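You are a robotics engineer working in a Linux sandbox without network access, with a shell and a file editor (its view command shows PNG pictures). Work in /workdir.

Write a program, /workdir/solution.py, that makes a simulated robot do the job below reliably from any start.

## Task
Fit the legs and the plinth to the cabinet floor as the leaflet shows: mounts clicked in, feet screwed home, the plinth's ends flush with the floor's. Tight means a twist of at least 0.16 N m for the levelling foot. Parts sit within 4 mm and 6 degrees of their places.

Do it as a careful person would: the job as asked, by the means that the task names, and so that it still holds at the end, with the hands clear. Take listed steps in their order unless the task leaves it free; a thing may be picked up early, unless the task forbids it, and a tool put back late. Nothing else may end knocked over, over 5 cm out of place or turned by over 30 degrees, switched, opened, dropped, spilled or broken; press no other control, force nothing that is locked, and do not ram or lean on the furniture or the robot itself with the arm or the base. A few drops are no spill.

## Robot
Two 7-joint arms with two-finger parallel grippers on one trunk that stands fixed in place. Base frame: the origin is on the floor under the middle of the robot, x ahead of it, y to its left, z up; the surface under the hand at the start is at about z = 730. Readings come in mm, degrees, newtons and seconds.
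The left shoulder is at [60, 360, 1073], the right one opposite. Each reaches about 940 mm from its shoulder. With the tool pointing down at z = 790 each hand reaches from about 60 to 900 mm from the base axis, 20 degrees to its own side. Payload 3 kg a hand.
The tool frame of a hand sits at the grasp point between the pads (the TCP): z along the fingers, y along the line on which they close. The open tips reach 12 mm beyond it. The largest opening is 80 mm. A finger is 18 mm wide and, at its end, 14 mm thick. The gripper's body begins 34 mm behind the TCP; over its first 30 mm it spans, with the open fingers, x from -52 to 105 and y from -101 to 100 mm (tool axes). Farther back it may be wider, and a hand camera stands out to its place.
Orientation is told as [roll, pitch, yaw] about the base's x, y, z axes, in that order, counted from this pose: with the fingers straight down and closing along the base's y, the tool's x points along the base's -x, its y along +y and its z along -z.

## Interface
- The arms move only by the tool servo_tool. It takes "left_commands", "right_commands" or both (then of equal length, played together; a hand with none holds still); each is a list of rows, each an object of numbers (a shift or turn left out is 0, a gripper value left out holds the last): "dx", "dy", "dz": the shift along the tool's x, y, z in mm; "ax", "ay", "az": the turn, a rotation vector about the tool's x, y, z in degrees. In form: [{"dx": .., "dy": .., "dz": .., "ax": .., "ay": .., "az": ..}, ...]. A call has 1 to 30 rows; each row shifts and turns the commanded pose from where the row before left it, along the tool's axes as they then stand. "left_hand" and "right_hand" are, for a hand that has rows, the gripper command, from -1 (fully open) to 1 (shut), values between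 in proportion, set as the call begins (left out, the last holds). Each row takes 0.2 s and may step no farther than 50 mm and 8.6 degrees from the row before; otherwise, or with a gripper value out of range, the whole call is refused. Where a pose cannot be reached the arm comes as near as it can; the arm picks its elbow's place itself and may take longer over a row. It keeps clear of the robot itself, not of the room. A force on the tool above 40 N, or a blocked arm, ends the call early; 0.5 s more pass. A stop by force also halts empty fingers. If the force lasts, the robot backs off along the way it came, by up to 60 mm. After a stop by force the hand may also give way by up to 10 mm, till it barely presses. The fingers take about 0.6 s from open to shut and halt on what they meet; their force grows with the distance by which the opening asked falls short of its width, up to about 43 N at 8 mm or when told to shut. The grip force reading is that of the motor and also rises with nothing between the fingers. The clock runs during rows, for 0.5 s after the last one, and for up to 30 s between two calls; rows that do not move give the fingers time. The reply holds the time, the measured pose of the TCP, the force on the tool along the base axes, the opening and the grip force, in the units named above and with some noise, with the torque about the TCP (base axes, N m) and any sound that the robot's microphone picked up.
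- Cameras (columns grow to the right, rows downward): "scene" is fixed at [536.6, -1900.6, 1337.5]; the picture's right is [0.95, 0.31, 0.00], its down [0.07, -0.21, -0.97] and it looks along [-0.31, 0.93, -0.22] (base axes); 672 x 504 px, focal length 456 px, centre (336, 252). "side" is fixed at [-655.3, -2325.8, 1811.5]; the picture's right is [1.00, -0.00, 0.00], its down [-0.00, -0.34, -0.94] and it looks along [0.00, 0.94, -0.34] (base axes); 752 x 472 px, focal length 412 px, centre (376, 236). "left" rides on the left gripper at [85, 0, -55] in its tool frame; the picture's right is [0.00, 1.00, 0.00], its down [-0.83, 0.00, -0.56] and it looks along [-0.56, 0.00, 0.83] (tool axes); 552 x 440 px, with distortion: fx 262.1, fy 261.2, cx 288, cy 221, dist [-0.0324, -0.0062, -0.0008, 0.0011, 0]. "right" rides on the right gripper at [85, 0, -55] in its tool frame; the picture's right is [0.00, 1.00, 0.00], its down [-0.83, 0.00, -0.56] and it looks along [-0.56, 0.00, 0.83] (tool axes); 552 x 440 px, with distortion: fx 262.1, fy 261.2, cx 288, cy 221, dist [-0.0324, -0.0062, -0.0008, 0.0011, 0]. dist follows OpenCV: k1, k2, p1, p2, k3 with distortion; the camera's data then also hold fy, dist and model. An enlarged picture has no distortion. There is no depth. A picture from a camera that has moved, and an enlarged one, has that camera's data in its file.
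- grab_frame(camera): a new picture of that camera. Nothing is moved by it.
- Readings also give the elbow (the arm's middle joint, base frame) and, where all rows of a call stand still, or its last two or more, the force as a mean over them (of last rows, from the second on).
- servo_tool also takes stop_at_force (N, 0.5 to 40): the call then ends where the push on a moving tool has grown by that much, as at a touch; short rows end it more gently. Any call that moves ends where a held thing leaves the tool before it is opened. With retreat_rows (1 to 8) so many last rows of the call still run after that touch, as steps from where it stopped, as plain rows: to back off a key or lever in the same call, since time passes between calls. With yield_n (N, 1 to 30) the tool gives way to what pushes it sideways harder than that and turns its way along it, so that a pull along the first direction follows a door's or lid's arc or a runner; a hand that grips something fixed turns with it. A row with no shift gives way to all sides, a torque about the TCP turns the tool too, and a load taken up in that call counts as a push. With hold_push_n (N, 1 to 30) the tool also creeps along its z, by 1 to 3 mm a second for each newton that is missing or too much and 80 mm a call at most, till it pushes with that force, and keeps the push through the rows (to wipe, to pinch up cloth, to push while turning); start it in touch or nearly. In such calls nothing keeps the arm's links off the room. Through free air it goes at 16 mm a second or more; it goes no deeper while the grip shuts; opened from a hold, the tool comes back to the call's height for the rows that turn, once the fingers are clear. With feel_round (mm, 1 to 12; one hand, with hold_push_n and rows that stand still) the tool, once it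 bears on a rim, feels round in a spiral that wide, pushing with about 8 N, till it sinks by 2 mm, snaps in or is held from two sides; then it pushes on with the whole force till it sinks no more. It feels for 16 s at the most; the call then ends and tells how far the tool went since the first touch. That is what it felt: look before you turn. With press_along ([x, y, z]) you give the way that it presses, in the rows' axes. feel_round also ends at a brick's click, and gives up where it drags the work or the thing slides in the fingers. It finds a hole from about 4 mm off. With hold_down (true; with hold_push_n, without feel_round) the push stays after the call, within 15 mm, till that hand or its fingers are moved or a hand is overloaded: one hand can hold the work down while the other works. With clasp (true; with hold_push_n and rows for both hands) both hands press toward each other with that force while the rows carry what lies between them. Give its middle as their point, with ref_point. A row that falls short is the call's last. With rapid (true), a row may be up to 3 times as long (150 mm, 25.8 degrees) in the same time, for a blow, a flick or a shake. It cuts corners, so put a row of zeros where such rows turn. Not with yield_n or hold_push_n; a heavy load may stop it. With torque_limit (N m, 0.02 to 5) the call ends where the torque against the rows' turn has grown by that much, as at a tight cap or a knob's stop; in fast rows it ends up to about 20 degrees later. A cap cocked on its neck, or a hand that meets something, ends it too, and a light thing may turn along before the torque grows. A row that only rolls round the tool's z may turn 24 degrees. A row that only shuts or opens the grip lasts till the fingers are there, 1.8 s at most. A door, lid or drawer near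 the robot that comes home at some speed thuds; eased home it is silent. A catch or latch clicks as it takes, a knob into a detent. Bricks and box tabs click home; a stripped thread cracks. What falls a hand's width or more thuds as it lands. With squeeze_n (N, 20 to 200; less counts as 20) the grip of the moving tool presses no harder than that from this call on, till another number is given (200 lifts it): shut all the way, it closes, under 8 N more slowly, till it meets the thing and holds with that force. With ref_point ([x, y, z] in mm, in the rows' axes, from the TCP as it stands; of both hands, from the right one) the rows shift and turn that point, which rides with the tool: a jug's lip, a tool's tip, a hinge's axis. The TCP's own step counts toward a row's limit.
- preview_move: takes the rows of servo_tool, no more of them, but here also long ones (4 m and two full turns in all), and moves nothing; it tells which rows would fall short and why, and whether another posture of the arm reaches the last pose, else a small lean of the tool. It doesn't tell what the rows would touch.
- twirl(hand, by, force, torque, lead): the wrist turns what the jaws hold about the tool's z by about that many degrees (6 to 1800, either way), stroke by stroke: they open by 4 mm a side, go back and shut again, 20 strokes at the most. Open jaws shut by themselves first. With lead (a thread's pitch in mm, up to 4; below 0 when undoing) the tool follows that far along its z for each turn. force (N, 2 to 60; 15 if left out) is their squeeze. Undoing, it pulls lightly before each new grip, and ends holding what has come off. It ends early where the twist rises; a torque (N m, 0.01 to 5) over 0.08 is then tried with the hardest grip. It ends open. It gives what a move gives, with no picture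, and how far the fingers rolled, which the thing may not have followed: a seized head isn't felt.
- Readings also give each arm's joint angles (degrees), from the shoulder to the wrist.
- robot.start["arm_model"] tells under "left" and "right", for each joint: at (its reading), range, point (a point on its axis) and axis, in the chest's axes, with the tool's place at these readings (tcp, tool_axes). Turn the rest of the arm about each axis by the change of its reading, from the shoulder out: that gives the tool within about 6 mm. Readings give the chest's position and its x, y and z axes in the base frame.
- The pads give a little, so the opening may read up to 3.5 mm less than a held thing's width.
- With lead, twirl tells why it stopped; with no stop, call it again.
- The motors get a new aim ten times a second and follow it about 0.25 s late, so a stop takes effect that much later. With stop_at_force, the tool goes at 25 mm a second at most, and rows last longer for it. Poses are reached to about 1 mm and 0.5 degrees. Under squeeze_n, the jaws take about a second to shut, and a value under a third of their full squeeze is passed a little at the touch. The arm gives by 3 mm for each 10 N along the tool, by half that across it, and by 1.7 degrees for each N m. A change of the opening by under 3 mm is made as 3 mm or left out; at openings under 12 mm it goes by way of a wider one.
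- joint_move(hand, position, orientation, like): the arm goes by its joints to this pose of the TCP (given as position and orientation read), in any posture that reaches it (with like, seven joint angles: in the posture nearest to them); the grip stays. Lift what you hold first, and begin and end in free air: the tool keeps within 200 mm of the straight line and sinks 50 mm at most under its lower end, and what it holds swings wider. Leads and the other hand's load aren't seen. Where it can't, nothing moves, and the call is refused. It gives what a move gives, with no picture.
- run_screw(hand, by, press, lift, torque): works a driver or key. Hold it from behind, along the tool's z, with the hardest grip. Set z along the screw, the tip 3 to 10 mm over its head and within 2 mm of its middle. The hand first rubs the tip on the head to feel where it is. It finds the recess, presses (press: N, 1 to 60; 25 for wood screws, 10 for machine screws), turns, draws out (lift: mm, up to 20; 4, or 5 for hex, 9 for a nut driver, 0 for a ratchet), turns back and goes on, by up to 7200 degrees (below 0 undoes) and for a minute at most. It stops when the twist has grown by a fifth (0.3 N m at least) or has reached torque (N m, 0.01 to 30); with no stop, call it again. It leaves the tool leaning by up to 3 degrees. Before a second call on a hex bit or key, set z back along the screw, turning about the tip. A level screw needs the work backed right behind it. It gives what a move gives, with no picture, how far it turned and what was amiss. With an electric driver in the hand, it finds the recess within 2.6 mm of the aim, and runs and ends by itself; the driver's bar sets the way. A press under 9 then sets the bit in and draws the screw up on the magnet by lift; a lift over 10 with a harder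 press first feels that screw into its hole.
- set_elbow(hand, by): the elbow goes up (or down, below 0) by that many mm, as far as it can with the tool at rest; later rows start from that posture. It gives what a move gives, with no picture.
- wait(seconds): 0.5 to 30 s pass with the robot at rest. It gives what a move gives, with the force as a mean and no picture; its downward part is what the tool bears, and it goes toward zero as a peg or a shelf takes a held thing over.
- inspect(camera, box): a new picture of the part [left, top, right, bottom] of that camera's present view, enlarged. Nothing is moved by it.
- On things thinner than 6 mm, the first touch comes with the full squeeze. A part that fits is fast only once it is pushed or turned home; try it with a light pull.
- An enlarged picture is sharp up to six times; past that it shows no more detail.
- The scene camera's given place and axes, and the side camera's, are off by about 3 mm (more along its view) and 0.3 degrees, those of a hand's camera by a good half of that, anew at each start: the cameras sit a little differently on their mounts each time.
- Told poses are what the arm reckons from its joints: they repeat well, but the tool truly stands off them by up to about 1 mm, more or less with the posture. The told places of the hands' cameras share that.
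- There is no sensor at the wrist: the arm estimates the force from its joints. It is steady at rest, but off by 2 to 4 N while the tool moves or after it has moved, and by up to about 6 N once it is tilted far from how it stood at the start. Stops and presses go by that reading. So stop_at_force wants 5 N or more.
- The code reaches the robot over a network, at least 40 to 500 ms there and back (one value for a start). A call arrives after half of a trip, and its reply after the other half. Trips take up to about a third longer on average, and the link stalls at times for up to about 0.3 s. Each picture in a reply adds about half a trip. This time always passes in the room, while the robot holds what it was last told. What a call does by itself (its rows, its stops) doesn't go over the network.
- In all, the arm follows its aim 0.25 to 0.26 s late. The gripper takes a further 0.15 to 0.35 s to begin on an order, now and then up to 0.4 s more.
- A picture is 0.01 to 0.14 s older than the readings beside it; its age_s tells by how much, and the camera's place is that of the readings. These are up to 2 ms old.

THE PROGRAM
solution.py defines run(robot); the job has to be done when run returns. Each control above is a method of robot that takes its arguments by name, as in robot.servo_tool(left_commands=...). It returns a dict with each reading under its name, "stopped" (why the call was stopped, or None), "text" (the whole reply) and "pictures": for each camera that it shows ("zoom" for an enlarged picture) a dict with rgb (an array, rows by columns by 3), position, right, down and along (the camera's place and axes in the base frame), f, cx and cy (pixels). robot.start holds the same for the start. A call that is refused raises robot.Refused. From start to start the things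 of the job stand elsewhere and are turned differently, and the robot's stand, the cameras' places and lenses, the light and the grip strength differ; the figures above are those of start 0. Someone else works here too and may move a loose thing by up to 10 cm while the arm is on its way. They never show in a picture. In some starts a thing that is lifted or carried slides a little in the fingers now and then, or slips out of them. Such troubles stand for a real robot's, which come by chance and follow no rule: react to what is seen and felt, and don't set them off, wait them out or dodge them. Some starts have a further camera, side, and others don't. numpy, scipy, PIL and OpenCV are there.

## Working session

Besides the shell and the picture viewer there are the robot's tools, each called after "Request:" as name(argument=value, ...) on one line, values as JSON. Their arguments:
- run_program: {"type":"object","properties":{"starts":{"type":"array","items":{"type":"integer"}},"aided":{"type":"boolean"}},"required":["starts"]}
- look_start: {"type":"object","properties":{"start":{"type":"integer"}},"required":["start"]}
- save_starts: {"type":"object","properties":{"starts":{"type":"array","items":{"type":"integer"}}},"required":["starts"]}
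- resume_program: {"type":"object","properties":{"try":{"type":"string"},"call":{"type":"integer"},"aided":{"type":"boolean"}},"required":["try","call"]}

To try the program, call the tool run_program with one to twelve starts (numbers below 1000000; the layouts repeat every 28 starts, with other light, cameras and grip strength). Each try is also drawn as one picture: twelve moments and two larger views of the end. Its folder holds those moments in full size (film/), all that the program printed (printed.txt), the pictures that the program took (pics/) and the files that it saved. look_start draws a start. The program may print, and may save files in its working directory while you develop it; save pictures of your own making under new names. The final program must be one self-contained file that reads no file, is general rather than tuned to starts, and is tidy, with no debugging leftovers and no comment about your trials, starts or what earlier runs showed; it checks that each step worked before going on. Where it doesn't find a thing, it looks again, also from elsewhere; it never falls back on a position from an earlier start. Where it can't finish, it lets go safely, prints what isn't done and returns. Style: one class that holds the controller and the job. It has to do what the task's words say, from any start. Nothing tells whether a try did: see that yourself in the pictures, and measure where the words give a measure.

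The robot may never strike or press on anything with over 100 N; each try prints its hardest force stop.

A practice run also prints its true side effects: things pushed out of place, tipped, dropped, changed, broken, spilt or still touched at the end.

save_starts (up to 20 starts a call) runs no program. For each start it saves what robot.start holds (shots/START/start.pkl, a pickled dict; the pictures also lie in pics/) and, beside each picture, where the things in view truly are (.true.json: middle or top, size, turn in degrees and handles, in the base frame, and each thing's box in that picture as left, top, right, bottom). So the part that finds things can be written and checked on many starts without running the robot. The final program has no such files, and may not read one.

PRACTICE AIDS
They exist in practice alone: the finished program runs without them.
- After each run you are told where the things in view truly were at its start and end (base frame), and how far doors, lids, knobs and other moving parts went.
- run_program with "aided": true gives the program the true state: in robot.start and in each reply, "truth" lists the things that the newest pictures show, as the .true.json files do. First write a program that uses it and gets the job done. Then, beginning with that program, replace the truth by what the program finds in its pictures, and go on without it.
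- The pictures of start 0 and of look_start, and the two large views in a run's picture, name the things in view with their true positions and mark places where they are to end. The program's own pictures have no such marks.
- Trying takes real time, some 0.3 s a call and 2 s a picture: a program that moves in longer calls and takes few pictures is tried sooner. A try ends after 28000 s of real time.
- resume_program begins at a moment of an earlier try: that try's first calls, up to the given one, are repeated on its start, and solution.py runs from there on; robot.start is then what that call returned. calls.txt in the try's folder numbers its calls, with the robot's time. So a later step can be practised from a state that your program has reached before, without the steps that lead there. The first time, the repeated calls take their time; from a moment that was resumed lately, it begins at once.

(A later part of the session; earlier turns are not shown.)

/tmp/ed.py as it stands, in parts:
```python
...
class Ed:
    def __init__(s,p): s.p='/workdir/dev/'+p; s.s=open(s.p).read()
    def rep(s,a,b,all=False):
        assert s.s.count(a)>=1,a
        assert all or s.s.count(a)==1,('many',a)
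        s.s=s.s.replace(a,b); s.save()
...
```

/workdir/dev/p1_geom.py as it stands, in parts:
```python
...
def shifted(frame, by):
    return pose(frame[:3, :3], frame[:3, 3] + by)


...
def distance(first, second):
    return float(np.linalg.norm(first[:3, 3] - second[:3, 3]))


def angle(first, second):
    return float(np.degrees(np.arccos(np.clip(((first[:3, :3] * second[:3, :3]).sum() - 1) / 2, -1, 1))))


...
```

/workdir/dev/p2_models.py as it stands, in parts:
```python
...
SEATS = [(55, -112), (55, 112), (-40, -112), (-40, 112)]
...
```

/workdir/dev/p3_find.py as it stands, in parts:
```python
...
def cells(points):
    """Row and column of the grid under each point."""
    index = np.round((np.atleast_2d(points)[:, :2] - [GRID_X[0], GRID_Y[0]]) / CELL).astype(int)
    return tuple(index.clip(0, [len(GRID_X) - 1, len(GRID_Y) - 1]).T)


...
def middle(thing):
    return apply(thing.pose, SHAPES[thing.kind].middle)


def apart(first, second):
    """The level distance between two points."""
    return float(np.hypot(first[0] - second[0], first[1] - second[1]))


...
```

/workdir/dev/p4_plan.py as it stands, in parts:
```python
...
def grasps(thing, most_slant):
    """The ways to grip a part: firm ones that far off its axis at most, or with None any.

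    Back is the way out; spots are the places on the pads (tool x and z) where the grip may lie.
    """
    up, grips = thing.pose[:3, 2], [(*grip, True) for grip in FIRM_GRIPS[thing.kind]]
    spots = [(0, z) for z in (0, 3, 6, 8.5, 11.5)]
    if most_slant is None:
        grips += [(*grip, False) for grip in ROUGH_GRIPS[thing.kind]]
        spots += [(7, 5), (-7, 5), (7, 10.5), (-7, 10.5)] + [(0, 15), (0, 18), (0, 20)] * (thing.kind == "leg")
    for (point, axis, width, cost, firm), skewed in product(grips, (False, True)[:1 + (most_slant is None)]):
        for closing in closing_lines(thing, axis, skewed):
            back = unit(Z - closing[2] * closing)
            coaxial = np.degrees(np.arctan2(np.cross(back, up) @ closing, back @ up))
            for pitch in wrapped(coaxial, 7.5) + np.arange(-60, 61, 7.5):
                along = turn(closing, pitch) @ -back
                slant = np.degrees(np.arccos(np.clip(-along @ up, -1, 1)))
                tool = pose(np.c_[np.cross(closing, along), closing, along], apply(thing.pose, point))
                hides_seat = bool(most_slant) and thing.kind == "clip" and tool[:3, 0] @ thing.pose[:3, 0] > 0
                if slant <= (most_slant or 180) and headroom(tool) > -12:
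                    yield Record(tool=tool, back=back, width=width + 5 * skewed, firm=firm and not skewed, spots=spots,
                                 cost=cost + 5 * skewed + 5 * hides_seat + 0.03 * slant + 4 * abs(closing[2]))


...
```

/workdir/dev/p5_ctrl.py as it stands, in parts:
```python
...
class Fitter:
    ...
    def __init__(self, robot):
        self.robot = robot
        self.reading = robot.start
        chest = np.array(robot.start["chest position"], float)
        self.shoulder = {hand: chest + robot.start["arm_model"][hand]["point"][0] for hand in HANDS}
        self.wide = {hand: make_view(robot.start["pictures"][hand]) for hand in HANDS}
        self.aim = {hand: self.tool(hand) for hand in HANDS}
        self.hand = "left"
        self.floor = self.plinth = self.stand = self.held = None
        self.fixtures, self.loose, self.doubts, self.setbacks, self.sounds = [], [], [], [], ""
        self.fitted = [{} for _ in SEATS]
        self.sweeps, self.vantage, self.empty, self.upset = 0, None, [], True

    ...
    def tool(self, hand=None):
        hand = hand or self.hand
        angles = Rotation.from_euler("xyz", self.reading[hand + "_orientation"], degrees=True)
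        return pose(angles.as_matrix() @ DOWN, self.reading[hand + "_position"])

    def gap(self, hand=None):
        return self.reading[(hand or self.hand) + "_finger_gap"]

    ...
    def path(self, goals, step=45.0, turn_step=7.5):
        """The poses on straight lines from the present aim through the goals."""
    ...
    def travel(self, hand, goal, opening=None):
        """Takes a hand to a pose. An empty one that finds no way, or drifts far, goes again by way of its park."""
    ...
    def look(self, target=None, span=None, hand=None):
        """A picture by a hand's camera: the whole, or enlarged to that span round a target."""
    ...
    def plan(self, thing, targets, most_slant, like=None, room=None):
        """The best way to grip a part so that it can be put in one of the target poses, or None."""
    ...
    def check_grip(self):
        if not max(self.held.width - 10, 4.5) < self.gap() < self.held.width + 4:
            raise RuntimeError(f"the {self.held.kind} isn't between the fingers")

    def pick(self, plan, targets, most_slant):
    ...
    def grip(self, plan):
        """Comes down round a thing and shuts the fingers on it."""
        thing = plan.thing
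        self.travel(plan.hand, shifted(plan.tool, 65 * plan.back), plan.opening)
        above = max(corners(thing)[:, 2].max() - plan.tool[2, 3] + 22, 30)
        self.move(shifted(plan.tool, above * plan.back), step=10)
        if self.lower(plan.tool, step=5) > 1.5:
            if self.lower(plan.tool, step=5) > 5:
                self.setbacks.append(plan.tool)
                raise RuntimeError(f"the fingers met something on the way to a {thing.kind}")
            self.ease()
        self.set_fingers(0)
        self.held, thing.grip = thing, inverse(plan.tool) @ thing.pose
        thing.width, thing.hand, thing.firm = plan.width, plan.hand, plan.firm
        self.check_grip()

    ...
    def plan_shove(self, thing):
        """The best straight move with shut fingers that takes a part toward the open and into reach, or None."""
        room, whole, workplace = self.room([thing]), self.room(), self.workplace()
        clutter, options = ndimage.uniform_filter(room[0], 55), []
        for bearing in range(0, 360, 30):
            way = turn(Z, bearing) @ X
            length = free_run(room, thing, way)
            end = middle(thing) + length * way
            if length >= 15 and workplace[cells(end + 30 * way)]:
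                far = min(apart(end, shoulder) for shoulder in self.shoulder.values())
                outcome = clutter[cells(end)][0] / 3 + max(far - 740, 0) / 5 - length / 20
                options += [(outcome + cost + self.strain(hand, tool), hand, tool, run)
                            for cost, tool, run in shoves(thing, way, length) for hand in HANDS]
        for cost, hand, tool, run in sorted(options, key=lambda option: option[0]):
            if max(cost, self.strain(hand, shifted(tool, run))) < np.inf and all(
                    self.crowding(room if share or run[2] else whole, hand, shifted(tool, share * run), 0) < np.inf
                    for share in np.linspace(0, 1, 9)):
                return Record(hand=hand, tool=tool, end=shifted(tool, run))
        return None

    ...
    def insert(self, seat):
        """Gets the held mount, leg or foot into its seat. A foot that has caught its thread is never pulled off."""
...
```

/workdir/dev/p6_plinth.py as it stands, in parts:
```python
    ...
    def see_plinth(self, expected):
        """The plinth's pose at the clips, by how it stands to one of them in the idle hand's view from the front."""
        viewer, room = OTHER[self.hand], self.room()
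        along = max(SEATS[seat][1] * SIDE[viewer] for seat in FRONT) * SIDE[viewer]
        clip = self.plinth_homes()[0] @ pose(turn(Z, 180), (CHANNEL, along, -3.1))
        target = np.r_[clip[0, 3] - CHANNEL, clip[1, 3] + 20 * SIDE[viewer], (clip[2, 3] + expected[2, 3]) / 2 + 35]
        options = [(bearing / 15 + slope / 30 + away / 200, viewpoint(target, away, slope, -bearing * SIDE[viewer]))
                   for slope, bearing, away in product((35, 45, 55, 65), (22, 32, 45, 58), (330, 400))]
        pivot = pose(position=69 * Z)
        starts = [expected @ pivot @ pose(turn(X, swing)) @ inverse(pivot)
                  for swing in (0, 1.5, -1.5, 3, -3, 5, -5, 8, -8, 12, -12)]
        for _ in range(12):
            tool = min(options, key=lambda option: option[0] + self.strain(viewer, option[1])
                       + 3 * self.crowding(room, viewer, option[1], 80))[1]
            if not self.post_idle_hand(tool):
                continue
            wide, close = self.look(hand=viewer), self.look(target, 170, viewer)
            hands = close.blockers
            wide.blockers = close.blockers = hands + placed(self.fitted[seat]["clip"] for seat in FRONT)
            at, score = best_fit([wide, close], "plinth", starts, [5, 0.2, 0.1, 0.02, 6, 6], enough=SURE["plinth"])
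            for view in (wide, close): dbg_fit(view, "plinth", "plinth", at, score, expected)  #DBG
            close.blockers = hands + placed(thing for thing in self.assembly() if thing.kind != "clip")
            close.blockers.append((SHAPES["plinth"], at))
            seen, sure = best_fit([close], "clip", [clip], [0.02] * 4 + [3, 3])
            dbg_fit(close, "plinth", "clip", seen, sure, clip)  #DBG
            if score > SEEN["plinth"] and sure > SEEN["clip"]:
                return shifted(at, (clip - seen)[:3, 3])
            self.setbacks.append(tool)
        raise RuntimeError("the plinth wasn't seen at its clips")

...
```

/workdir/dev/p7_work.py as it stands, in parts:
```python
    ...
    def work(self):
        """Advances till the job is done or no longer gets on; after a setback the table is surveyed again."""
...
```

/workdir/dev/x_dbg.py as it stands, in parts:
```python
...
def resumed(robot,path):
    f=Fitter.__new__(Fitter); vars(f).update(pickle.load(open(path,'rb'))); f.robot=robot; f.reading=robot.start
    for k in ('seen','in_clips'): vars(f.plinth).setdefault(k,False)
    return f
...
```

```bash
cd /workdir; sed -n 670,705p runs/049_start70/log.txt | cut -c1-190; echo; sed -n 285,296p runs/049_start57/log.txt | cut -c1-190; echo; for f in runs/04[589]_*/log.txt runs/03[24]_*/log.txt; do grep -B8 "left the tool" $f | grep "carry\|pick " | tail -20 | awk -v f=$f '{print f, $0}' | grep plinth; done
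```

```text
[ 5217s]   twirl right [595.9, 61.0, 851.2] F[-1.9, 2.6, -2.4] gap 70.2  
[ 5256s]   twirl right [596.1, 61.2, 848.9] F[-3.8, 1.7, -1.6] gap 70.2  the twist at the wrist rose to the torque asked for
[ 5256s] screwed [-4.73 -2.02  3.93]
[ 5261s]   f233 fitted foot 0.72 d[-1.5, 1.0, 1.4] r[0.5, -0.4, -0.0]
[ 5261s] pick plinth [784.0, -48.0, 779.0] lean 0 right yaw 86 tilt 0 z 805.5 cost 0.9 real 5354
[ 5265s]   f234 stand plinth 0.90 d[2.3, 4.7, 0.5] r[-0.0, -0.0, -0.2]
[ 5274s]   servo_tool right [786.7, -43.3, 846.5] F[-6.2, 2.8, -2.5] gap 0.0  stopped in row 5 (right hand): the held thing left the tool; the commanded pose is now the measured one
[ 5274s] Setback: the hand met something: stopped in row 5 (right hand): the held thing left the tool; the commanded pose is now the measured one.
[ 5313s] floor [634.2, -50.1, 756.0] yaw -0.1 lean 0.0 plinth [786.7, -43.4, 736.9] yaw 175.8 lean 0.0
[ 5313s] 
[ 5313s] pick plinth [787.0, -43.0, 779.0] lean 0 right yaw 86 tilt 7 z 805.9 cost 2.8 real 5389
[ 5318s] unwind left True -44 [ -80.  -51.   35.  147.   27.   79. -142.]
[ 5320s]    now 4 [ -32.  -41.   -4.  149.   -2.   72. -114.] None
[ 5327s]   f235 stand plinth 0.88 d[1.2, -3.3, 0.4] r[-0.0, 0.0, -0.1]
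[ 5337s]   carry plinth z 950 950 over 224
[ 5344s]   f236 plinth plinth 0.71 d[0.0, 5.1, 1.0] r[0.1, -0.5, 0.0]
[ 5344s]   f237 plinth plinth 0.71 d[0.0, 5.1, 1.0] r[0.1, -0.5, 0.0]
[ 5344s]   f238 plinth clip 0.81 d[-0.0, -1.4, 0.8] r[0.0, 0.0, -0.0]
[ 5344s] plinth in hand [-6.6 -0.4  0.7] [ 0.5 -0.1 -0.1]
[ 5347s]   f239 plinth plinth 0.77 d[0.0, -1.0, 0.7] r[-0.1, -0.7, -0.0]
[ 5347s]   f240 plinth plinth 0.77 d[0.0, -1.0, 0.7] r[-0.1, -0.7, -0.0]
[ 5347s]   f241 plinth clip 0.79 d[-0.0, -1.0, 0.8] r[0.0, -0.0, -0.0]
[ 5347s] plinth in hand [ 0.  -0.5  0. ] [ 0.7  0.1 -0.1]
[ 5352s] plinth 23 [ 1.4  0.1 23. ] [-0.1  1.  -0.2] [-11.2   0.1  -1.9]
[ 5355s] plinth 8 [1.4 0.6 7.9] [-0.1  1.1 -0.1] [-13.8   1.    2.6]
[ 5359s] plinth pressed [0.2 1.3 1.6] [-0.2  0.4 -0.2] [-12.3   0.   16.3]
[ 5361s]   f242 plinth plinth 0.79 d[0.0, -2.4, -0.3] r[-0.1, -0.0, 0.0]
[ 5361s]   f243 plinth plinth 0.79 d[0.0, -2.4, -0.3] r[-0.1, -0.0, 0.0]
[ 5361s]   f244 plinth clip 0.92 d[-0.0, -1.6, 0.7] r[-0.0, -0.0, -0.0]
[ 5361s] plinth in hand [ 1.  -0.   0.9] [ 0.   0.1 -0. ]
[ 5361s] plinth misses [-0.1, -0.5, 0.5] lean 0.1
[ 5367s]   f245 plinth plinth 0.77 d[0.0, -0.8, 0.8] r[-0.1, -0.5, 0.0]
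[ 5367s]   f246 plinth plinth 0.77 d[0.0, -0.8, 0.8] r[-0.1, -0.5, 0.0]
[ 5367s]   f247 plinth clip 0.90 d[-0.0, -1.6, 0.8] r[-0.0, -0.0, -0.0]
[ 5367s] plinth misses [0.4, 0.3, -0.0] lean 0.5
[ 5374s] Done.

[ 1450s]   route [653.3, 40.7, 891.4] yaw -105.0 lean 180.0 right hand would fall short: row 3, 4 (row 3: joint 1 at its end (1 is at the shoulder); short by 10.0 mm and 1.0 degrees; another
[ 1450s]   route [653.3, 40.7, 891.4] yaw -105.0 lean 180.0 right hand would fall short: row 3, 4 (row 3: joint 1 at its end (1 is at the shoulder); short by 10.0 mm and 1.0 degrees; another
[ 1450s]   route [653.3, 40.7, 891.4] yaw -105.0 lean 180.0 right hand would fall short: row 3, 4 (row 3: joint 1 at its end (1 is at the shoulder); short by 11.0 mm and 1.0 degrees; another
[ 1450s]   route [653.3, 40.7, 891.4] yaw -105.0 lean 180.0 right hand would fall short: row 3, 4 (row 3: joint 1 at its end (1 is at the shoulder); short by 12.0 mm and 1.0 degrees; another
[ 1450s]   route [653.3, 40.7, 891.4] yaw -105.0 lean 180.0 right hand would fall short: row 4, 5 (row 4: joint 1 at its end (1 is at the shoulder); short by 12.0 mm and 1.0 degrees; another
[ 1450s]   carry foot z 950 950 over 278
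[ 1455s]   servo_tool right [497.6, 41.1, 949.8] F[-1.2, -0.2, 0.5] gap 16.2 thud stopped in row 17 (right hand): the held thing left the tool; the commanded pose is now the measured one
[ 1455s] Setback: the hand met something: stopped in row 17 (right hand): the held thing left the tool; the commanded pose is now the measured one.
[ 1464s] unwind right True 141 [ 105.   48. -149.  147.   23.   77. -139.]
[ 1471s]    now 5 [ -32.  -41.   -4.  148.   -2.   72. -114.] None
[ 1471s] by way of the park to [394.8, -450.0, 1078.6] yaw 180.0 lean 165.8
[ 1489s] unwind right True -46 [ -82.  -51.   36.  147.   28.   80. -143.]

runs/049_start70/log.txt [ 5261s] pick plinth [784.0, -48.0, 779.0] lean 0 right yaw 86 tilt 0 z 805.5 cost 0.9 real 5354
```

```bash
cd /workdir; cat > /tmp/e1.py <<'E'
import sys; sys.path.insert(0,'/workdir/dev')
from ed import Ed
e=Ed('p4_plan.py')
e.rep('''        spots += [(7, 5), (-7, 5), (7, 10.5), (-7, 10.5)] + [(0, 15), (0, 18), (0, 20)] * (thing.kind == "leg")''','''        spots += [(7, 5), (-7, 5), (7, 10.5), (-7, 10.5)]''')
e=Ed('p5_ctrl.py')
e.rep('''        self.fitted = [{} for _ in SEATS]
''','''        self.fitted, self.pushed_from, self.clip_looks = [{} for _ in SEATS], [], []
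''')
e.rep('''                outcome = clutter[cells(end)][0] / 3 + max(far - 740, 0) / 5 - length / 20
''','''                returns = sum(apart(end, spot) < apart(middle(thing), spot) < 130 for spot in self.pushed_from)
                outcome = clutter[cells(end)][0] / 3 + max(far - 740, 0) / 5 - length / 20 + 10 * returns
''')
e.rep('''            self.setbacks.append(plan.tool)
            self.travel(plan.hand, shifted(plan.tool, 65 * Z), 0)
''','''            self.setbacks.append(plan.tool)
            self.pushed_from.append(middle(thing))
            self.travel(plan.hand, shifted(plan.tool, 65 * Z), 0)
''')
e.rep('''        if not max(self.held.width - 10, 4.5) < self.gap() < self.held.width + 4:
''','''        if not max(self.held.width - 10, 4.5) < self.gap() < self.held.width + 4:
            self.setbacks.append(self.tool())
''')
e=Ed('p6_plinth.py')
e.rep('''(22, 32, 45, 58)''','''(0, 25, 35, 45, 58)''')
e.rep('''options = [(bearing / 15 + slope / 30''','''options = [(bearing / 10 + slope / 30''')
e.rep('''                return shifted(at, (clip - seen)[:3, 3])
''','''                self.clip_looks.append(Record(tool=tool, sure=sure, error=(seen - clip)[:3, 3]))
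                alike = [look for look in self.clip_looks if distance(look.tool, tool) < 50 and angle(look.tool, tool) < 3]
                return shifted(at, -max(alike, key=lambda look: look.sure).error)
''')
E
python3 /tmp/e1.py; cat dev/ed.py; sed -n 10,45p dev/p6_plinth.py; cat dev/x_dbg.py
```

```text
import re
class Ed:
    def __init__(s,p): s.p='/workdir/dev/'+p; s.s=open(s.p).read()
    def rep(s,a,b,all=False):
        assert s.s.count(a)>=1,a
        assert all or s.s.count(a)==1,('many',a)
        s.s=s.s.replace(a,b); s.save()
    def method(s,name,new):
        m=re.search(r'    def '+name+r'\(.*?(?=\n    def |\n    # -----|\Z)',s.s,re.S); assert m,name
        s.s=s.s[:m.start()]+(new.strip('\n')+'\n' if new else '')+s.s[m.end()+(0 if new else 1):]; s.save()
    def func(s,name,new):
        m=re.search(r'^def '+name+r'\(.*?(?=\n\n\n|\Z)',s.s,re.S|re.M); assert m,name
        s.s=s.s[:m.start()]+new.strip('\n')+s.s[m.end():]; s.save()
    def save(s): open(s.p,'w').write(s.s)
        """The plinth's pose at the clips, by how it stands to one of them in the idle hand's view from the front."""
        viewer, room = OTHER[self.hand], self.room()
        along = max(SEATS[seat][1] * SIDE[viewer] for seat in FRONT) * SIDE[viewer]
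        clip = self.plinth_homes()[0] @ pose(turn(Z, 180), (CHANNEL, along, -3.1))
        target = np.r_[clip[0, 3] - CHANNEL, clip[1, 3] + 20 * SIDE[viewer], (clip[2, 3] + expected[2, 3]) / 2 + 35]
        options = [(bearing / 10 + slope / 30 + away / 200, viewpoint(target, away, slope, -bearing * SIDE[viewer]))
                   for slope, bearing, away in product((35, 45, 55, 65), (0, 25, 35, 45, 58), (330, 400))]
        pivot = pose(position=69 * Z)
        starts = [expected @ pivot @ pose(turn(X, swing)) @ inverse(pivot)
                  for swing in (0, 1.5, -1.5, 3, -3, 5, -5, 8, -8, 12, -12)]
        for _ in range(12):
            tool = min(options, key=lambda option: option[0] + self.strain(viewer, option[1])
                       + 3 * self.crowding(room, viewer, option[1], 80))[1]
            if not self.post_idle_hand(tool):
                continue
            wide, close = self.look(hand=viewer), self.look(target, 170, viewer)
            hands = close.blockers
            wide.blockers = close.blockers = hands + placed(self.fitted[seat]["clip"] for seat in FRONT)
            at, score = best_fit([wide, close], "plinth", starts, [5, 0.2, 0.1, 0.02, 6, 6], enough=SURE["plinth"])
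            for view in (wide, close): dbg_fit(view, "plinth", "plinth", at, score, expected)  #DBG
            close.blockers = hands + placed(thing for thing in self.assembly() if thing.kind != "clip")
            close.blockers.append((SHAPES["plinth"], at))
            seen, sure = best_fit([close], "clip", [clip], [0.02] * 4 + [3, 3])
            dbg_fit(close, "plinth", "clip", seen, sure, clip)  #DBG
            if score > SEEN["plinth"] and sure > SEEN["clip"]:
                self.clip_looks.append(Record(tool=tool, sure=sure, error=(seen - clip)[:3, 3]))
                alike = [look for look in self.clip_looks if distance(look.tool, tool) < 50 and angle(look.tool, tool) < 3]
                return shifted(at, -max(alike, key=lambda look: look.sure).error)
            self.setbacks.append(tool)
        raise RuntimeError("the plinth wasn't seen at its clips")

    def plinth_misses(self, at):
        """How far the plinth stands out along the floor, and how far it lies above the channels' bottoms."""
        dbg(f"plinth misses {np.round(apply(inverse(self.plinth_homes()[0]), at[:3, 3]), 1).tolist()} lean {lean(at):.1f}")  #DBG
        return apply(inverse(self.plinth_homes()[0]), at[:3, 3])[1:]


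import pickle,time
DBG=Record(n=0,t=0.0,calls=0,truth={},t0=time.time())
def dbg(m): open('log.txt','a').write(f"[{DBG.t:5.0f}s] {m}\n")
def dbg0(m): print(f"[{DBG.t:5.0f}s] {m}",flush=True)
def ps(T): return f"{np.round(T[:3,3],1).tolist()} yaw {heading(T[:3,0]):.1f} lean {lean(T):.1f}"
def dbg_reply(s,name,a):
    r=s.reading; DBG.t=r['time']; h=s.hand
    line=f"  {name} {h} {r[h+'_position']} F{r[h+'_ft_force']} gap {r[h+'_finger_gap']} {r.get('heard') or ''} {r['stopped'] or ''}"
    with open('moves.txt','a') as o: o.write(f"{DBG.t:7.1f} {line} {r[h+'_orientation']} J{[round(x) for x in r[h+'_joint angles']]} {[k for k in a if 'commands' not in k]}\n")
    if r.get('heard') or name=='twirl' or (r['stopped'] and 'stop_at_force' not in a): dbg(line[:200])
def dbg_state(s):
    d={k:v for k,v in vars(s).items() if k not in('robot','reading')}
    pickle.dump(d,open(f"state_{s.reading['time']:06.1f}.pkl",'wb'))
def resumed(robot,path):
    f=Fitter.__new__(Fitter); vars(f).update(pickle.load(open(path,'rb'))); f.robot=robot; f.reading=robot.start
    for k in ('seen','in_clips'): vars(f.plinth).setdefault(k,False)
    return f
def dbg_things(s):
    dbg('floor '+ps(s.floor.pose)+' plinth '+ps(s.plinth.pose))
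    dbg(' '.join(f"{t.kind}({middle(t)[0]:.0f},{middle(t)[1]:.0f},{middle(t)[2]:.0f}{',l%d'%lean(t.pose) if lean(t.pose)>5 else ''};{t.score:.2f})" for t in sorted(s.loose,key=lambda t:t.kind)))
def dbg_plan(p):
    y,t=yaw_and_tilt(p.tool); dbg(f"pick {p.thing.kind} {np.round(middle(p.thing)).tolist()} lean {lean(p.thing.pose):.0f} {p.hand} yaw {y:.0f} tilt {np.linalg.norm(t):.0f} z {p.tool[2,3]:.1f} cost {p.cost:.1f} real {time.time()-DBG.t0:.0f}")
def dbg_fit(v,tag,kind,at,score,start):
    DBG.n+=1
    tr=''
    if tag in('study','examine','examine-all') and DBG.truth:
        c=apply(at,SHAPES[kind].middle); t=min(DBG.truth,key=lambda t:np.linalg.norm(np.array(t['centre'])-c))
        tr=f" at {np.round(c).tolist()} l{lean(at):.0f} true {t['name'][-5:]} {np.round(np.array(t['centre'])-c).tolist()} l{t.get('tilt')}" if tag=='study' or lean(at)>5 else ''
    im=(((v.rgb/255.)**0.6*255)).astype(np.uint8)[:,:,::-1].copy()
    f=match_edges(v,SHAPES[kind],at,1.0)
    if f:
        for p,m,c in zip(project(v,f.points),f.miss,f.clarity):
            col=(0,255,0) if abs(m)<max(0.3,f.grain) and c>0.4 else (0,0,255) if c>0.4 else (255,128,0)
            cv2.circle(im,(int(p[0]*16),int(p[1]*16)),16,col,-1,cv2.LINE_AA,4)
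    cv2.putText(im,f"{tag[:20]} {kind} {score:.2f}",(4,34),0,0.6,(0,255,255),2)
    cv2.imwrite(f"f{DBG.n:03d}.jpg",im)
    w=Record(**vars(v)); w.blurred={}; w.rgb=cv2.imencode('.png',v.rgb)[1]
    w.blockers=[(Record(solids=[Record(corners=q.corners,normals=q.normals,offsets=q.offsets) for q in b.solids]),T) for b,T in v.blockers]
    pickle.dump((w,tag,kind,at,score,start),open(f"f{DBG.n:03d}.pkl",'wb'))
    dbg(f"  f{DBG.n:03d} {tag} {kind} {score:.2f} d{np.round(apply(at,SHAPES[kind].middle)-apply(start,SHAPES[kind].middle),1).tolist()} r{np.round(turn_between(start,at),1).tolist()}{tr}")
_print=print
def print(*a):
    dbg(' '.join(map(str,a))); (_print(f"[{DBG.t:.0f}]",*a) if 'Setback' not in a[0] else 0)
def dbg_stray(s,views,things):
    pickle.dump([[(v.pose,v.lens,np.int8(v.news*100),cv2.imencode('.jpg',v.rgb)[1]) for v in views],things],open(f"stray_{DBG.t:06.1f}.pkl",'wb'))

_make_view=make_view
class Spy:
    def __init__(s,r): s.r=r
    def __getattr__(s,n):
        f=getattr(s.r,n)
        if n not in('inspect','grab_frame'): return f
        def g(**k):
            o=f(**k); t=o.get('truth')
            if isinstance(t,dict): t=t.get('things')
            DBG.truth=[x for x in (t or []) if isinstance(x,dict) and 'centre' in x] or DBG.truth
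            return o
        return g
```

```bash
cd /workdir; cat dev/res.sh; cat dev/build.sh; ls dev/*.py | tr '\n' ' '; for s in 28 32 33 36 38 39 44 45 51 56 57; do echo $s $(grep -m1 "pick plinth" runs/049_start$s/log.txt | cut -c1-120) $(grep -m1 "\] floor" runs/049_start$s/log.txt | cut -c10-40); done; awk '$1>1499 && $1<1540' runs/049_start33/moves.txt | cut -c1-150
```

```text
#!/bin/sh
# res.sh run time : the state file at/after that time and the call to resume from
cd /workdir; python3 - "$1" "$2" <<'P'
import sys,glob
run,t=sys.argv[1],float(sys.argv[2])
fs=sorted(glob.glob(f'/workdir/runs/{run}/state_*.pkl'),key=lambda f:float(f.split('_')[-1][:-4]))
f=min(fs,key=lambda f:abs(float(f.split('_')[-1][:-4])-t)); ts=float(f.split('_')[-1][:-4])
calls=[l.split() for l in open(f'/workdir/runs/{run}/calls.txt')]
print(f, [c for c in calls if abs(float(c[1])-ts)<0.35])
P
#!/bin/sh
# build.sh            : debug build      build.sh final : clean build      build.sh file.py : experiment instead of p9
cd /workdir
if [ "$1" = final ]; then cat dev/p[0-9]_*.py | grep -v '#DBG' > solution.py
elif [ -n "$1" ]; then cat dev/p[0-8]_*.py dev/x_dbg.py "$1" > solution.py
else cat dev/p[0-8]_*.py dev/x_dbg.py dev/p9_run.py > solution.py; fi
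python3 -m py_compile solution.py && rm -rf __pycache__
dev/all.py dev/base.py dev/e1.py dev/e10.py dev/e11.py dev/e12.py dev/e13.py dev/e14.py dev/e15.py dev/e16.py dev/e2.py dev/e3.py dev/e4.py dev/e5.py dev/e6.py dev/e7.py dev/e8.py dev/e9.py dev/e_drop.py dev/e_j.py dev/e_w.py dev/ed.py dev/mt.py dev/p1_geom.py dev/p2_models.py dev/p3_find.py dev/p4_plan.py dev/p5_ctrl.py dev/p6_plinth.py dev/p7_work.py dev/p9_run.py dev/sv.py dev/t_fit.py dev/t_front.py dev/t_leg.py dev/t_rest.py dev/t_stray.py dev/t_study.py dev/t_study2.py dev/tp.py dev/truth.py dev/vt.py dev/x_common.py dev/x_dbg.py 28 [ 1443s] pick plinth [726.0, 180.0, 779.0] lean 0 left yaw -90 tilt 0 z 805.9 cost 0.3 real 1569 floor [583.4, 149.4, 756.0] yaw
32 [ 1725s] pick plinth [716.0, -70.0, 779.0] lean 0 right yaw 88 tilt 0 z 805.4 cost 0.3 real 1875 floor [583.4, -99.6, 756.0] yaw
33 [ 1501s] pick plinth [718.0, 274.0, 779.0] lean 0 left yaw -87 tilt 0 z 805.0 cost 0.0 real 1675 floor [585.8, 249.8, 756.0] yaw
36 [ 1314s] pick plinth [764.0, 110.0, 779.0] lean 0 left yaw -90 tilt 0 z 805.4 cost 0.0 real 1430 floor [635.9, 100.3, 756.0] yaw
38 [ 1403s] pick plinth [716.0, 35.0, 779.0] lean 0 right yaw 90 tilt 0 z 805.5 cost 0.0 real 1570 floor [586.0, 50.5, 756.0] yaw
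39 [ 1372s] pick plinth [716.0, 23.0, 778.0] lean 0 right yaw 89 tilt 0 z 804.9 cost 0.0 real 1520 floor [588.3, 0.0, 756.0] yaw -
44 [ 1619s] pick plinth [724.0, 180.0, 779.0] lean 0 left yaw -83 tilt 0 z 805.7 cost 0.0 real 1763 floor [587.9, 150.2, 756.0] yaw
45 [ 1339s] pick plinth [746.0, 56.0, 778.0] lean 0 left yaw -89 tilt 0 z 804.9 cost 0.3 real 1501 floor [585.9, 49.9, 756.0] yaw
51 [ 1529s] pick plinth [764.0, 20.0, 779.0] lean 0 left yaw -92 tilt 0 z 805.1 cost 0.9 real 1614 floor [585.3, -0.6, 756.0] yaw
56 [ 1332s] pick plinth [727.0, 185.0, 778.0] lean 0 left yaw -90 tilt 0 z 804.8 cost 0.3 real 1492 floor [585.9, 152.6, 756.0] yaw
57 [ 1654s] pick plinth [820.0, -114.0, 778.0] lean 0 right yaw 91 tilt 0 z 804.7 cost 1.6 real 1832 floor [688.5, -100.4, 756.0] ya
 1500.2   servo_tool left [546.0, 361.4, 910.4] F[-0.9, 1.2, -2.0] gap 55.6   [0.0, 0.2, -80.3] J[-99, -29, 100, 137, 42, 46, -110] []
 1501.1   servo_tool left [546.0, 361.3, 909.8] F[-0.2, 1.2, -1.3] gap 55.6   [0.0, 0.2, -80.3] J[-99, -29, 100, 137, 42, 46, -110] ['left_hand']
 1503.9   servo_tool left [717.7, 274.5, 950.2] F[-1.9, 0.8, -0.4] gap 79.7   [-0.2, 0.2, -87.1] J[-124, -45, 119, 96, 43, 65, -104] ['left_hand']
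 1505.8   servo_tool left [718.6, 274.7, 870.3] F[-0.4, 1.0, -0.6] gap 79.7   [0.0, 0.1, -87.1] J[-127, -51, 125, 98, 49, 58, -107] ['left_hand']
 1510.3   servo_tool left [331.1, 560.0, 1121.2] F[-0.5, 0.3, -1.7] gap 79.7   [-0.2, 0.3, -80.2] J[-75, -48, 31, 147, 23, 78, -139] ['left_hand']
 1512.5   joint_move left [330.4, 560.5, 1120.4] F[-0.3, 0.3, -0.8] gap 79.7   [0.2, 0.1, -79.9] J[-32, -41, -3, 148, -2, 72, -114] ['hand', 'position
 1516.8   servo_tool left [717.0, 273.7, 949.6] F[-0.3, -1.3, -1.2] gap 79.7   [-0.1, 0.1, -87.2] J[-10, 28, 20, 99, -12, 55, -73] ['left_hand']
 1518.7   servo_tool left [716.5, 273.1, 869.9] F[-0.5, -0.1, 0.2] gap 79.7   [-0.1, 0.1, -87.2] J[-8, 35, 18, 101, -14, 46, -71] ['left_hand']
 1521.5   servo_tool left [718.8, 272.7, 869.8] F[-0.7, 0.2, -1.7] gap 24.1   [-0.1, 0.1, -87.7] J[-8, 36, 18, 100, -14, 47, -71] ['left_hand']
 1522.8   servo_tool left [718.8, 273.4, 842.5] F[-0.3, 0.8, -1.1] gap 24.1   [-0.2, 0.1, -87.7] J[-8, 38, 17, 100, -16, 44, -71] []
 1525.1   servo_tool left [718.3, 272.5, 804.8] F[0.7, -0.1, -0.4] gap 24.1   [-0.1, 0.1, -87.7] J[-7, 42, 16, 99, -17, 41, -70] ['stop_at_force']
 1527.4   servo_tool left [718.2, 272.4, 804.5] F[0.7, 0.5, 0.3] gap 9.9   [-0.1, 0.1, -87.2] J[-7, 42, 16, 99, -17, 41, -70] ['left_hand']
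 1529.1   servo_tool left [718.3, 273.4, 844.1] F[-0.4, -0.5, -2.5] gap 10.0   [-0.2, 0.1, -87.2] J[-8, 38, 17, 100, -15, 44, -70] []
 1532.6   servo_tool left [507.9, 250.1, 950.1] F[0.5, -0.5, -1.7] gap 10.0   [-0.2, -0.1, -90.0] J[-11, -4, 25, 143, 3, 41, -78] []
 1534.4   servo_tool left [507.4, 248.7, 889.8] F[-0.5, -0.2, -0.2] gap 10.0   [-0.1, -0.1, -90.1] J[-11, 4, 24, 145, -3, 31, -74] []
 1538.5   servo_tool right [349.8, 53.4, 992.8] F[-0.4, -0.6, 0.8] gap 80.0   [-0.1, -20.8, 22.0] J[-26, -52, 83, 140, 61, 45, -4] ['right_hand']
```

```bash
cd /workdir; cat dev/p3_find.py
```

```text
# ---------------------------------------------------------------- finding things

CELL, LAYER = 2.0, 4.0
GRID_X, GRID_Y = np.arange(-60, 1360, CELL), np.arange(-1040, 1040, CELL)


def cells(points):
    """Row and column of the grid under each point."""
    index = np.round((np.atleast_2d(points)[:, :2] - [GRID_X[0], GRID_Y[0]]) / CELL).astype(int)
    return tuple(index.clip(0, [len(GRID_X) - 1, len(GRID_Y) - 1]).T)


def zone(centre, x0, x1, y0, y1):
    """The cells of the grid, short of its borders, within a rectangle that is counted from a centre."""
    x, y = GRID_X[:, None] - centre[0], GRID_Y - centre[1]
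    return (x > x0) & (x < x1) & (y > y0) & (y < y1) & (np.abs(GRID_X[:, None] - 650) < 470) & (np.abs(GRID_Y) < 780)


def footprint(corners, grow=0):
    """The cells of the grid under a convex body."""
    out = np.zeros((len(GRID_X), len(GRID_Y)), np.uint8)
    outline = cv2.convexHull(np.int32(np.c_[cells(corners)[::-1]]))
    cv2.fillConvexPoly(out, outline, 1)
    cv2.polylines(out, [outline], True, 1, 1 + grow)
    return out > 0


def sighted(kind, at, score):
    """A thing as it is first seen."""
    return Record(kind=kind, pose=at, score=score, pegs_known=False, studied=False, moves=0)


def placed(things):
    return [(SHAPES[thing.kind], thing.pose) for thing in things]


def corners(thing):
    return apply(thing.pose, SHAPES[thing.kind].corners)


def middle(thing):
    return apply(thing.pose, SHAPES[thing.kind].middle)


def apart(first, second):
    """The level distance between two points."""
    return float(np.hypot(first[0] - second[0], first[1] - second[1]))


def resting(kind, rotation, spot, level):
    """The pose of a thing that lies turned like this with its middle over a spot."""
    body = SHAPES[kind]
    return pose(rotation, np.r_[spot[:2] - (rotation @ body.middle)[:2], level - (body.corners @ rotation[2]).min()])


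def uprighted(kind, at):
    """A pose that leans only by the error of its fit, set straight."""
    if lean(at) > 5:
        return at
    rotation, centre = turn(Z, heading(at[:3, 0])), SHAPES[kind].middle
    return pose(rotation, apply(at, centre) - rotation @ centre)


def silhouette(view, bodies, grow=0):
    """The pixels that these bodies cover."""
    covered = np.zeros(view.size[::-1], np.uint8)
    for body, at in bodies:
        for solid in body.solids:
            outline = cv2.convexHull(np.int32(8 * project(view, apply(at, solid.corners))))
            cv2.fillConvexPoly(covered, outline, 1, shift=3)
    return cv2.dilate(covered, np.ones((2 * grow + 1,) * 2)) if grow else covered


def clear_pixels(view, bodies):
    """How much each pixel counts: nothing where the hand or these bodies are, little where it looks aslant."""
    clear = cv2.erode(1 - silhouette(view, view.blockers + bodies), np.ones((7, 7)), borderValue=0)
    pixels = np.dstack([*np.meshgrid(*map(np.arange, view.size)), np.ones(clear.shape)])
    steepness = -unit(pixels @ np.linalg.inv(view.lens).T) @ view.pose[2, :3]
    return np.float32(clear * np.clip((steepness - 0.55) / 0.3, 0, 1))


def laid_flat(view, image, box, height):
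    """An image drawn onto a level plane, over a box (two slices) of the grid."""
    xs, ys = GRID_X[box[0]], GRID_Y[box[1]]
    plane = np.c_[CELL * Y, CELL * X, [xs[0], ys[0], height] - view.pose[:3, 3]]
    return cv2.warpPerspective(image, view.lens @ view.pose[:3, :3].T @ plane, (len(ys), len(xs)),
                               flags=cv2.INTER_LINEAR | cv2.WARP_INVERSE_MAP)


def edge_layers(views, covers):
    """A function that gives, for each level plane above the table, the edges on which the views agree there."""
    images = [(view, np.log(view.rgb.astype(np.float32) + 14), clear_pixels(view, covers)) for view in views]

    @lru_cache(maxsize=None)
    def layer(index):
        total = np.zeros((3, len(GRID_X), len(GRID_Y)), np.float32)
        for view, image, clear in images:
            (top, bottom), (left, right) = cells(view.pose[:3, 3] + [[-640], [640]])
            box = np.s_[top:bottom + 1, left:right + 1]
            flat, weight = (laid_flat(view, item, box, TABLE + index * LAYER) for item in (image, clear))
            total[(slice(None), *box)] += *edge_marks(flat, 0.15) * weight, weight
        return total[:2] / (total[2] + 0.2)

    return layer


def match_from_above(layer, kind, at, box):
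    """How well a thing's edges, as seen from above, are there when it is shifted to each cell of a box."""
    body, up = SHAPES[kind], at[2, :3]
    facing, other = (normals @ up > 0.03 for normals in (body.faces, body.others))
    index = np.flatnonzero(np.where(body.outline_only, facing ^ other, facing | other)
                           & (np.abs(body.tangents @ up) < 0.86) & (apply(at, body.points)[:, 2] < TABLE + 120))
    index = index[~hidden(body.solids, body.points[index], 1e5 * up)][::2]
    points, tangents = apply(at, body.points[index]), body.tangents[index] @ at[:3, :3].T
    doubled = 2 * np.arctan2(tangents[:, 1], tangents[:, 0])
    marks = np.c_[np.cos(doubled), np.sin(doubled)]
    marks -= marks.mean(0) * (1 if kind in NEEDED else 0.5)
    marks = np.float32(marks / np.sqrt(len(marks) * np.square(marks).sum()))
    rows, columns = box
    total = np.zeros((rows.stop - rows.start, columns.stop - columns.start), np.float32)
    for (i, j, k), mark in zip(np.round((points - TABLE * Z) / [CELL, CELL, LAYER]).astype(int), marks):
        window = layer(k)[:, rows.start + i:rows.stop + i, columns.start + j:columns.stop + j]
        total += mark[0] * window[0] + mark[1] * window[1]
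    return total


def candidates(layer, kind, area, level, count, rests=None):
    """The best few places and poses for a kind of thing that rests on a level within an area of the grid."""
    box = ndimage.find_objects(area.astype(int))[0]
    best, chosen, poses = np.zeros(area[box].shape, np.float32), np.zeros(area[box].shape, int), []
    for rotation, period, step, weight in RESTS[kind][:rests]:
        for yaw in np.arange(0, period, step):
            poses.append(resting(kind, turn(Z, yaw) @ rotation, np.zeros(2), level))
            score = weight * match_from_above(layer, kind, poses[-1], box) * area[box]
            chosen[score > best] = len(poses) - 1
            best = np.maximum(best, score)
    peaks = np.argwhere((best == ndimage.maximum_filter(best, 25)) & (best > 0.1))
    things = [sighted(kind, shifted(poses[chosen[i, j]], [GRID_X[box[0]][i], GRID_Y[box[1]][j], 0]), best[i, j])
              for i, j in peaks]
    return sorted(things, key=lambda thing: -thing.score)[:count]


def find_fixture(layer, views, kind, area, level):
    """The one thing of a large kind within an area, or None."""
    things = candidates(layer, kind, area, level, 4)
    slack, reaches = [0.01, 0.01, 1, 2, 2, 0.3], (4, 3, 3)
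    if kind == "stand":
        things = [sighted(kind, thing.pose @ pose(position=(across, along, 0)), thing.score)
                  for thing in things[:2] for across in range(-20, 21, 4) for along in (-8, 0, 8)]
    if kind == "leaflet":
        slack, reaches = [1, 6, 3, 15, 25, 2], (24, 16, 12, 8, 6, 4, 3)
    for thing in things:
        thing.pose = fit_pose(views, SHAPES[kind], thing.pose, slack, reaches)
        thing.score *= edge_score(views, SHAPES[kind], thing.pose)
    return max((thing for thing in things if thing.score > 0.08), key=lambda thing: thing.score, default=None)


def thinned(things, rivals):
    """The things, best first, that have no more than so many better ones at their place."""
    kept = []
    for thing in sorted(things, key=lambda thing: -thing.score):
        if sum(apart(middle(thing), middle(other)) < 34 for other in kept) <= rivals:
            kept.append(thing)
    return kept


def find_parts(views, wanted, grounds, covers, doubts):
    """What may be the wanted parts, likeliest first.

    Grounds hold an area, its level and how many ways to lie count there; doubts are finds that proved false.
    """
    layer = edge_layers(views, covers)
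    found = [thing for kind in wanted for area, level, rests in grounds
             for thing in candidates(layer, kind, area, level, 12, rests)]
    for thing in found:
        thing.score *= 0.8 ** sum(kind == thing.kind and apart(spot, middle(thing)) < 15 for kind, spot in doubts)
    things = thinned(found, 1)[:2 * sum(wanted.values()) + 14]
    for thing in things:
        at = fit_pose(views, SHAPES[thing.kind], thing.pose, [1, 1, 8, 3, 3, 1], (5, 4, 3, 3))
        thing.pose = uprighted(thing.kind, at)
        thing.score *= np.sqrt(edge_score(views, SHAPES[thing.kind], at))
    winners = thinned(things, 0)
    for thing in things:
        thing.score = thing.score if any(thing is winner for winner in winners) else min(0.85 * thing.score, 0.16)
    return [thing for thing in thinned(things, 1) if thing.score > 0.07]


def emptied(view, things):
    """A view with these parts painted out."""
    rgb = cv2.inpaint(view.rgb, silhouette(view, placed(things), 6), 3, cv2.INPAINT_TELEA)
    return Record(rgb=rgb, pose=view.pose, lens=view.lens, blurred={})


def novelty(view, empty):
    """For each pixel, from -1 to 1, how surely it shows something that a view from the same place didn't."""
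    marks = np.c_[square(200) + view.pose[:2, 3], np.full(4, FLOOR_TOP)]
    warp = cv2.getPerspectiveTransform(*(np.float32(project(each, marks)) for each in (empty, view)))
    change = log_image(view) - cv2.warpPerspective(log_image(empty), warp, view.size, borderMode=cv2.BORDER_REPLICATE)
    change -= np.median(change, (0, 1))
    darker = -change.mean(2)
    tint = np.linalg.norm(change + darker[..., None], axis=2)
    sure = cv2.morphologyEx(np.maximum(tint / 0.11, darker / 0.45), cv2.MORPH_OPEN, np.ones((3, 3)))
    return np.clip(3 * sure - 3, -1, 1)


def shows_as_new(views, thing):
    """Whether the views show something new over most of a part's silhouette."""
    news = np.concatenate([view.news[silhouette(view, placed([thing])) > 0] for view in views])
    return news.sum() > 0.3 * np.abs(news).sum() + 50


def new_spots(views, area):
    """The few points above an area of the grid that most of the views show as new."""
    box, heights = ndimage.find_objects(area.astype(int))[0], TABLE + np.arange(12, 110, 8)
    layers = [sum(laid_flat(view, view.news, box, z) for view in views)
              / (sum(laid_flat(view, np.abs(view.news), box, z) for view in views) + 0.7) * area[box] for z in heights]
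    sure = ndimage.uniform_filter(np.array(layers), (2, 9, 9))
    peaks = np.argwhere((sure == ndimage.maximum_filter(sure, (2 * len(heights), 25, 25))) & (sure > 0.15))
    peaks = sorted(peaks, key=lambda peak: -sure[tuple(peak)])[:4]
    return [np.array([GRID_X[box[0]][i], GRID_Y[box[1]][j], heights[k]]) for k, i, j in peaks]


def any_turns(kind):
    """Turns of a part that are spread evenly over all the ways that it may lie."""
    count, period = 200, RESTS[kind][0][1]
    leans = np.degrees(np.arccos(np.linspace(1, -1, count)))
    return [turn(Z, 137.5 * index) @ turn(Y, leans[index]) @ turn(Z, spin)
            for index in range(count) for spin in np.arange(0, period, 360 if kind == "foot" else 22.5)]


def patch_round(view, image, spot):
    """A view's image round a spot in pixels of 1.7 mm, and a smaller view for the stencils that slide over it."""
    zoom = apply(inverse(view.pose), spot)[2] / view.lens[1, 1] / 1.7
    warp = np.c_[zoom * np.eye(3)[:, :2], [*(36 - zoom * project(view, spot)[0]), 1]]
    image = cv2.warpAffine(image, warp[:2] + [0, 0, 32], (136, 136), borderMode=cv2.BORDER_REPLICATE)
    return Record(image=image, pose=view.pose, lens=warp @ view.lens, size=np.array([72, 72]), blockers=[])


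def any_poses(patches, kind, spot, stencil):
    """A part near a spot in all its turns, best first by how well its stencils match the patches, with these merits."""
    body, places, found = SHAPES[kind], spot + np.mgrid[-33:34:2.2, -33:34:2.2, -24:25:4].reshape(3, -1).T, []
    shifts = [np.int32(np.round(project(patch, places)) - 4).clip(0, 64) @ [1, 65] for patch in patches]
    likely = np.exp(-np.square((places - spot) / 70).sum(1))
    for rotation in any_turns(kind):
        at = pose(rotation, spot - rotation @ body.middle)
        merit = likely * sum(cv2.matchTemplate(patch.image, stencil(patch, body, at), cv2.TM_CCORR).ravel()[shift]
                             for patch, shift in zip(patches, shifts))
        merit[places[:, 2] - spot[2] + apply(at, body.corners)[:, 2].min() < TABLE - 7] = -np.inf
        found.append((shifted(at, places[merit.argmax()] - spot), merit.max()))
    return sorted(found, key=lambda each: -each[1])


def stray(views, kind, spot):
    """A part near a spot, turned any way, whose silhouettes best cover what is new in the views."""
    patches = sorted((patch_round(view, view.news, spot) for view in views),
                     key=lambda patch: -np.abs(patch.image[44:92, 44:92]).sum())[:4]
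    return sighted(kind, *any_poses(patches, kind, spot, lambda patch, *body: np.float32(silhouette(patch, [body])))[0])


def drawn_edges(patch, body, at):
    image, (pixels, stencil) = np.zeros((*patch.size, 2), np.float32), edge_stencil(patch, body, at)
    np.add.at(image, tuple(np.int32(np.round(pixels)).T[::-1]), stencil.T)
    return image


def free_fit(views, kind, spot, ground):
    """Of all poses of a part near a spot and above the ground, the one that close views confirm best, and its score.

    The views disagree by a few mm, so each is scored after a small fit of its own.
    """
    body, fits = SHAPES[kind], []
    patches = [patch_round(view, log_image(view, 4), spot) for view in views]
    for patch in patches:
        patch.image = np.dstack(edge_marks(patch.image, 0.04))
    for start, _ in any_poses(patches, kind, spot, drawn_edges)[:30]:
        at = fit_pose(views, body, start, [15, 15, 15, 5, 5, 5], (7, 6, 5, 4, 4, 3, 3))
        own = [fit_pose([view], body, at, [4, 4, 4, 2, 2, 2], (3, 3, 2, 2, 1.2, 0.8)) for view in views]
        skin = apply(at, body.skin)
        buried = np.mean(skin[:, 2] < ground[cells(skin)] - 5)
        covered = np.mean([blocked(view, skin) for view in views])
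        score = np.mean([edge_score([view], body, each) for view, each in zip(views, own)])
        fits.append((at, score - buried - 0.4 * covered ** 2))
    return max(fits, key=lambda fit: fit[1])


def best_fit(views, kind, starts, slack, axes=np.eye(3), enough=0.85, tries=8):
    """The best pose, and its score, that the fits give from where these starts match the last of the pictures."""
    body, best = SHAPES[kind], (starts[0], 0.0)
    for start in slides(views[-1], body, starts, axes * np.square(slack[3:]) @ axes.T)[:tries]:
        at = fit_pose(views, body, start, slack, (3, 2, 2, 1.2, 1.2, 0.8, 0.6), axes)
        best = max(best, (at, edge_score(views, body, at)), key=lambda fit: fit[1])
        if best[1] > enough:
            break
    return best
```

```bash
cd /workdir; sed -i 's/alike = \[look for look in self.clip_looks if distance(look.tool, tool) < 50 and angle(look.tool, tool) < 3\]/alike = [look for look in self.clip_looks if angle(look.tool, tool) < 3]/' dev/p6_plinth.py; dev/res.sh 049_start33 1500; cat dev/e_drop.py; cat > dev/e_pl.py <<'E'
def run(robot):
    f=resumed(robot,'/workdir/runs/049_start33/state_1500.2.pkl')
    f.pushed_from,f.clip_looks=[],[]
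    f.work()
E
dev/build.sh dev/e_pl.py
```

```text
/workdir/runs/049_start33/state_1500.2.pkl [['635', '1500.2', 's', 'servo_tool']]

class Dropper(Fitter):
    """practice only: lets parts go at random moments of a carry"""
    P = 0.3
    def take(self, plan):
        self.drop_in = None
        super().take(plan)
        if not hasattr(self, 'rng'):
            self.rng = np.random.default_rng(int(self.robot.start['pictures']['left']['rgb'].sum()) % 100000)
        if plan.thing.kind != 'plinth' and self.rng.random() < self.P and getattr(self, 'drops', 0) < 5:
            self.drop_in = self.rng.uniform(0.2, 7)
    def servo(self, poses, opening=None, touching=False, **o):
        if self.held and self.held.hand == self.hand and getattr(self, 'drop_in', None) is not None and not touching and not o and self.held.stack is None:
            n = len(poses) - 1
            if n * 0.2 > self.drop_in:
                k = max(min(int(self.drop_in / 0.2), n - 1), 0); self.drop_in = None; self.drops = getattr(self, 'drops', 0) + 1
                if k: super().servo(poses[:k + 1])
                super().servo(poses[k:k + 5], 80); super().servo([self.aim[self.hand]] * 4, 80)
                dbg(f"DROP {self.held.kind} at {np.round(poses[k][:3, 3])}"); self.held = None
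                raise RuntimeError("dropped")
            self.drop_in -= n * 0.2 + 0.5
        return super().servo(poses, opening, touching, **o)

def run(robot):
    Dropper(Spy(robot)).work()
```

Request:
resume_program(try="049_start33", call=635, aided=true)

```text
start 33: the program ran to its end; ended at 1567 s after 49 calls; force stops 0; side effects: none; picture: runs/050_start33/film.png
truly, at the start (base frame, mm): cabinet leg middle [651.0, 15.0, 775.0], turned -90.0 degrees; cabinet leg middle [592.0, -214.0, 769.0], turned -99.0 degrees; cabinet leg middle [877.0, 37.0, 769.0], turned 60.0 degrees; cabinet leg middle [913.0, 160.0, 769.0], turned -178.0 degrees; plinth clip middle [412.0, 522.0, 747.0], turned 90.0 degrees; plinth clip middle [389.0, 283.0, 747.0], turned 37.0 degrees; plinth board middle [719.0, 274.0, 778.0], turned -88.0 degrees; leg mount middle [672.0, 656.0, 747.0], turned 7.0 degrees; levelling foot middle [400.0, 203.0, 744.0], turned 86.0 degrees; leg mount middle [826.0, 227.0, 747.0], turned 55.0 degrees; levelling foot middle [462.0, 40.0, 746.0], turned 62.0 degrees; leg mount middle [593.0, 652.0, 747.0], turned 179.0 degrees; levelling foot middle [527.0, -174.0, 744.0], turned 125.0 degrees; leg mount middle [515.0, 482.0, 747.0], turned -23.0 degrees; levelling foot middle [761.0, -112.0, 746.0], turned 133.0 degrees; cabinet floor middle [586.0, 250.0, 747.0], turned -90.0 degrees
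truly, at the end (base frame, mm): cabinet leg middle [642.0, 138.0, 798.0], turned -89.0 degrees; cabinet leg middle [546.0, 362.0, 798.0], turned 1.0 degrees; cabinet leg middle [642.0, 362.0, 798.0], turned 91.0 degrees; cabinet leg middle [546.0, 137.0, 798.0], turned -178.0 degrees; plinth clip middle [533.0, 137.0, 776.0], turned -89.0 degrees; plinth clip middle [533.0, 362.0, 776.0], turned -90.0 degrees; plinth board middle [509.0, 249.0, 804.0], turned -90.0 degrees; leg mount middle [642.0, 138.0, 763.0], turned 90.0 degrees; levelling foot middle [642.0, 362.0, 838.0], turned 89.0 degrees; leg mount middle [547.0, 362.0, 763.0], turned 90.0 degrees; levelling foot middle [546.0, 137.0, 838.0], turned 2.0 degrees; leg mount middle [642.0, 362.0, 763.0], turned -90.0 degrees; levelling foot middle [642.0, 138.0, 838.0], turned 129.0 degrees; leg mount middle [547.0, 138.0, 763.0], turned -89.0 degrees; levelling foot middle [546.0, 362.0, 838.0], turned 93.0 degrees; cabinet floor middle [587.0, 250.0, 747.0], turned -90.0 degrees
[1567] Done.
```

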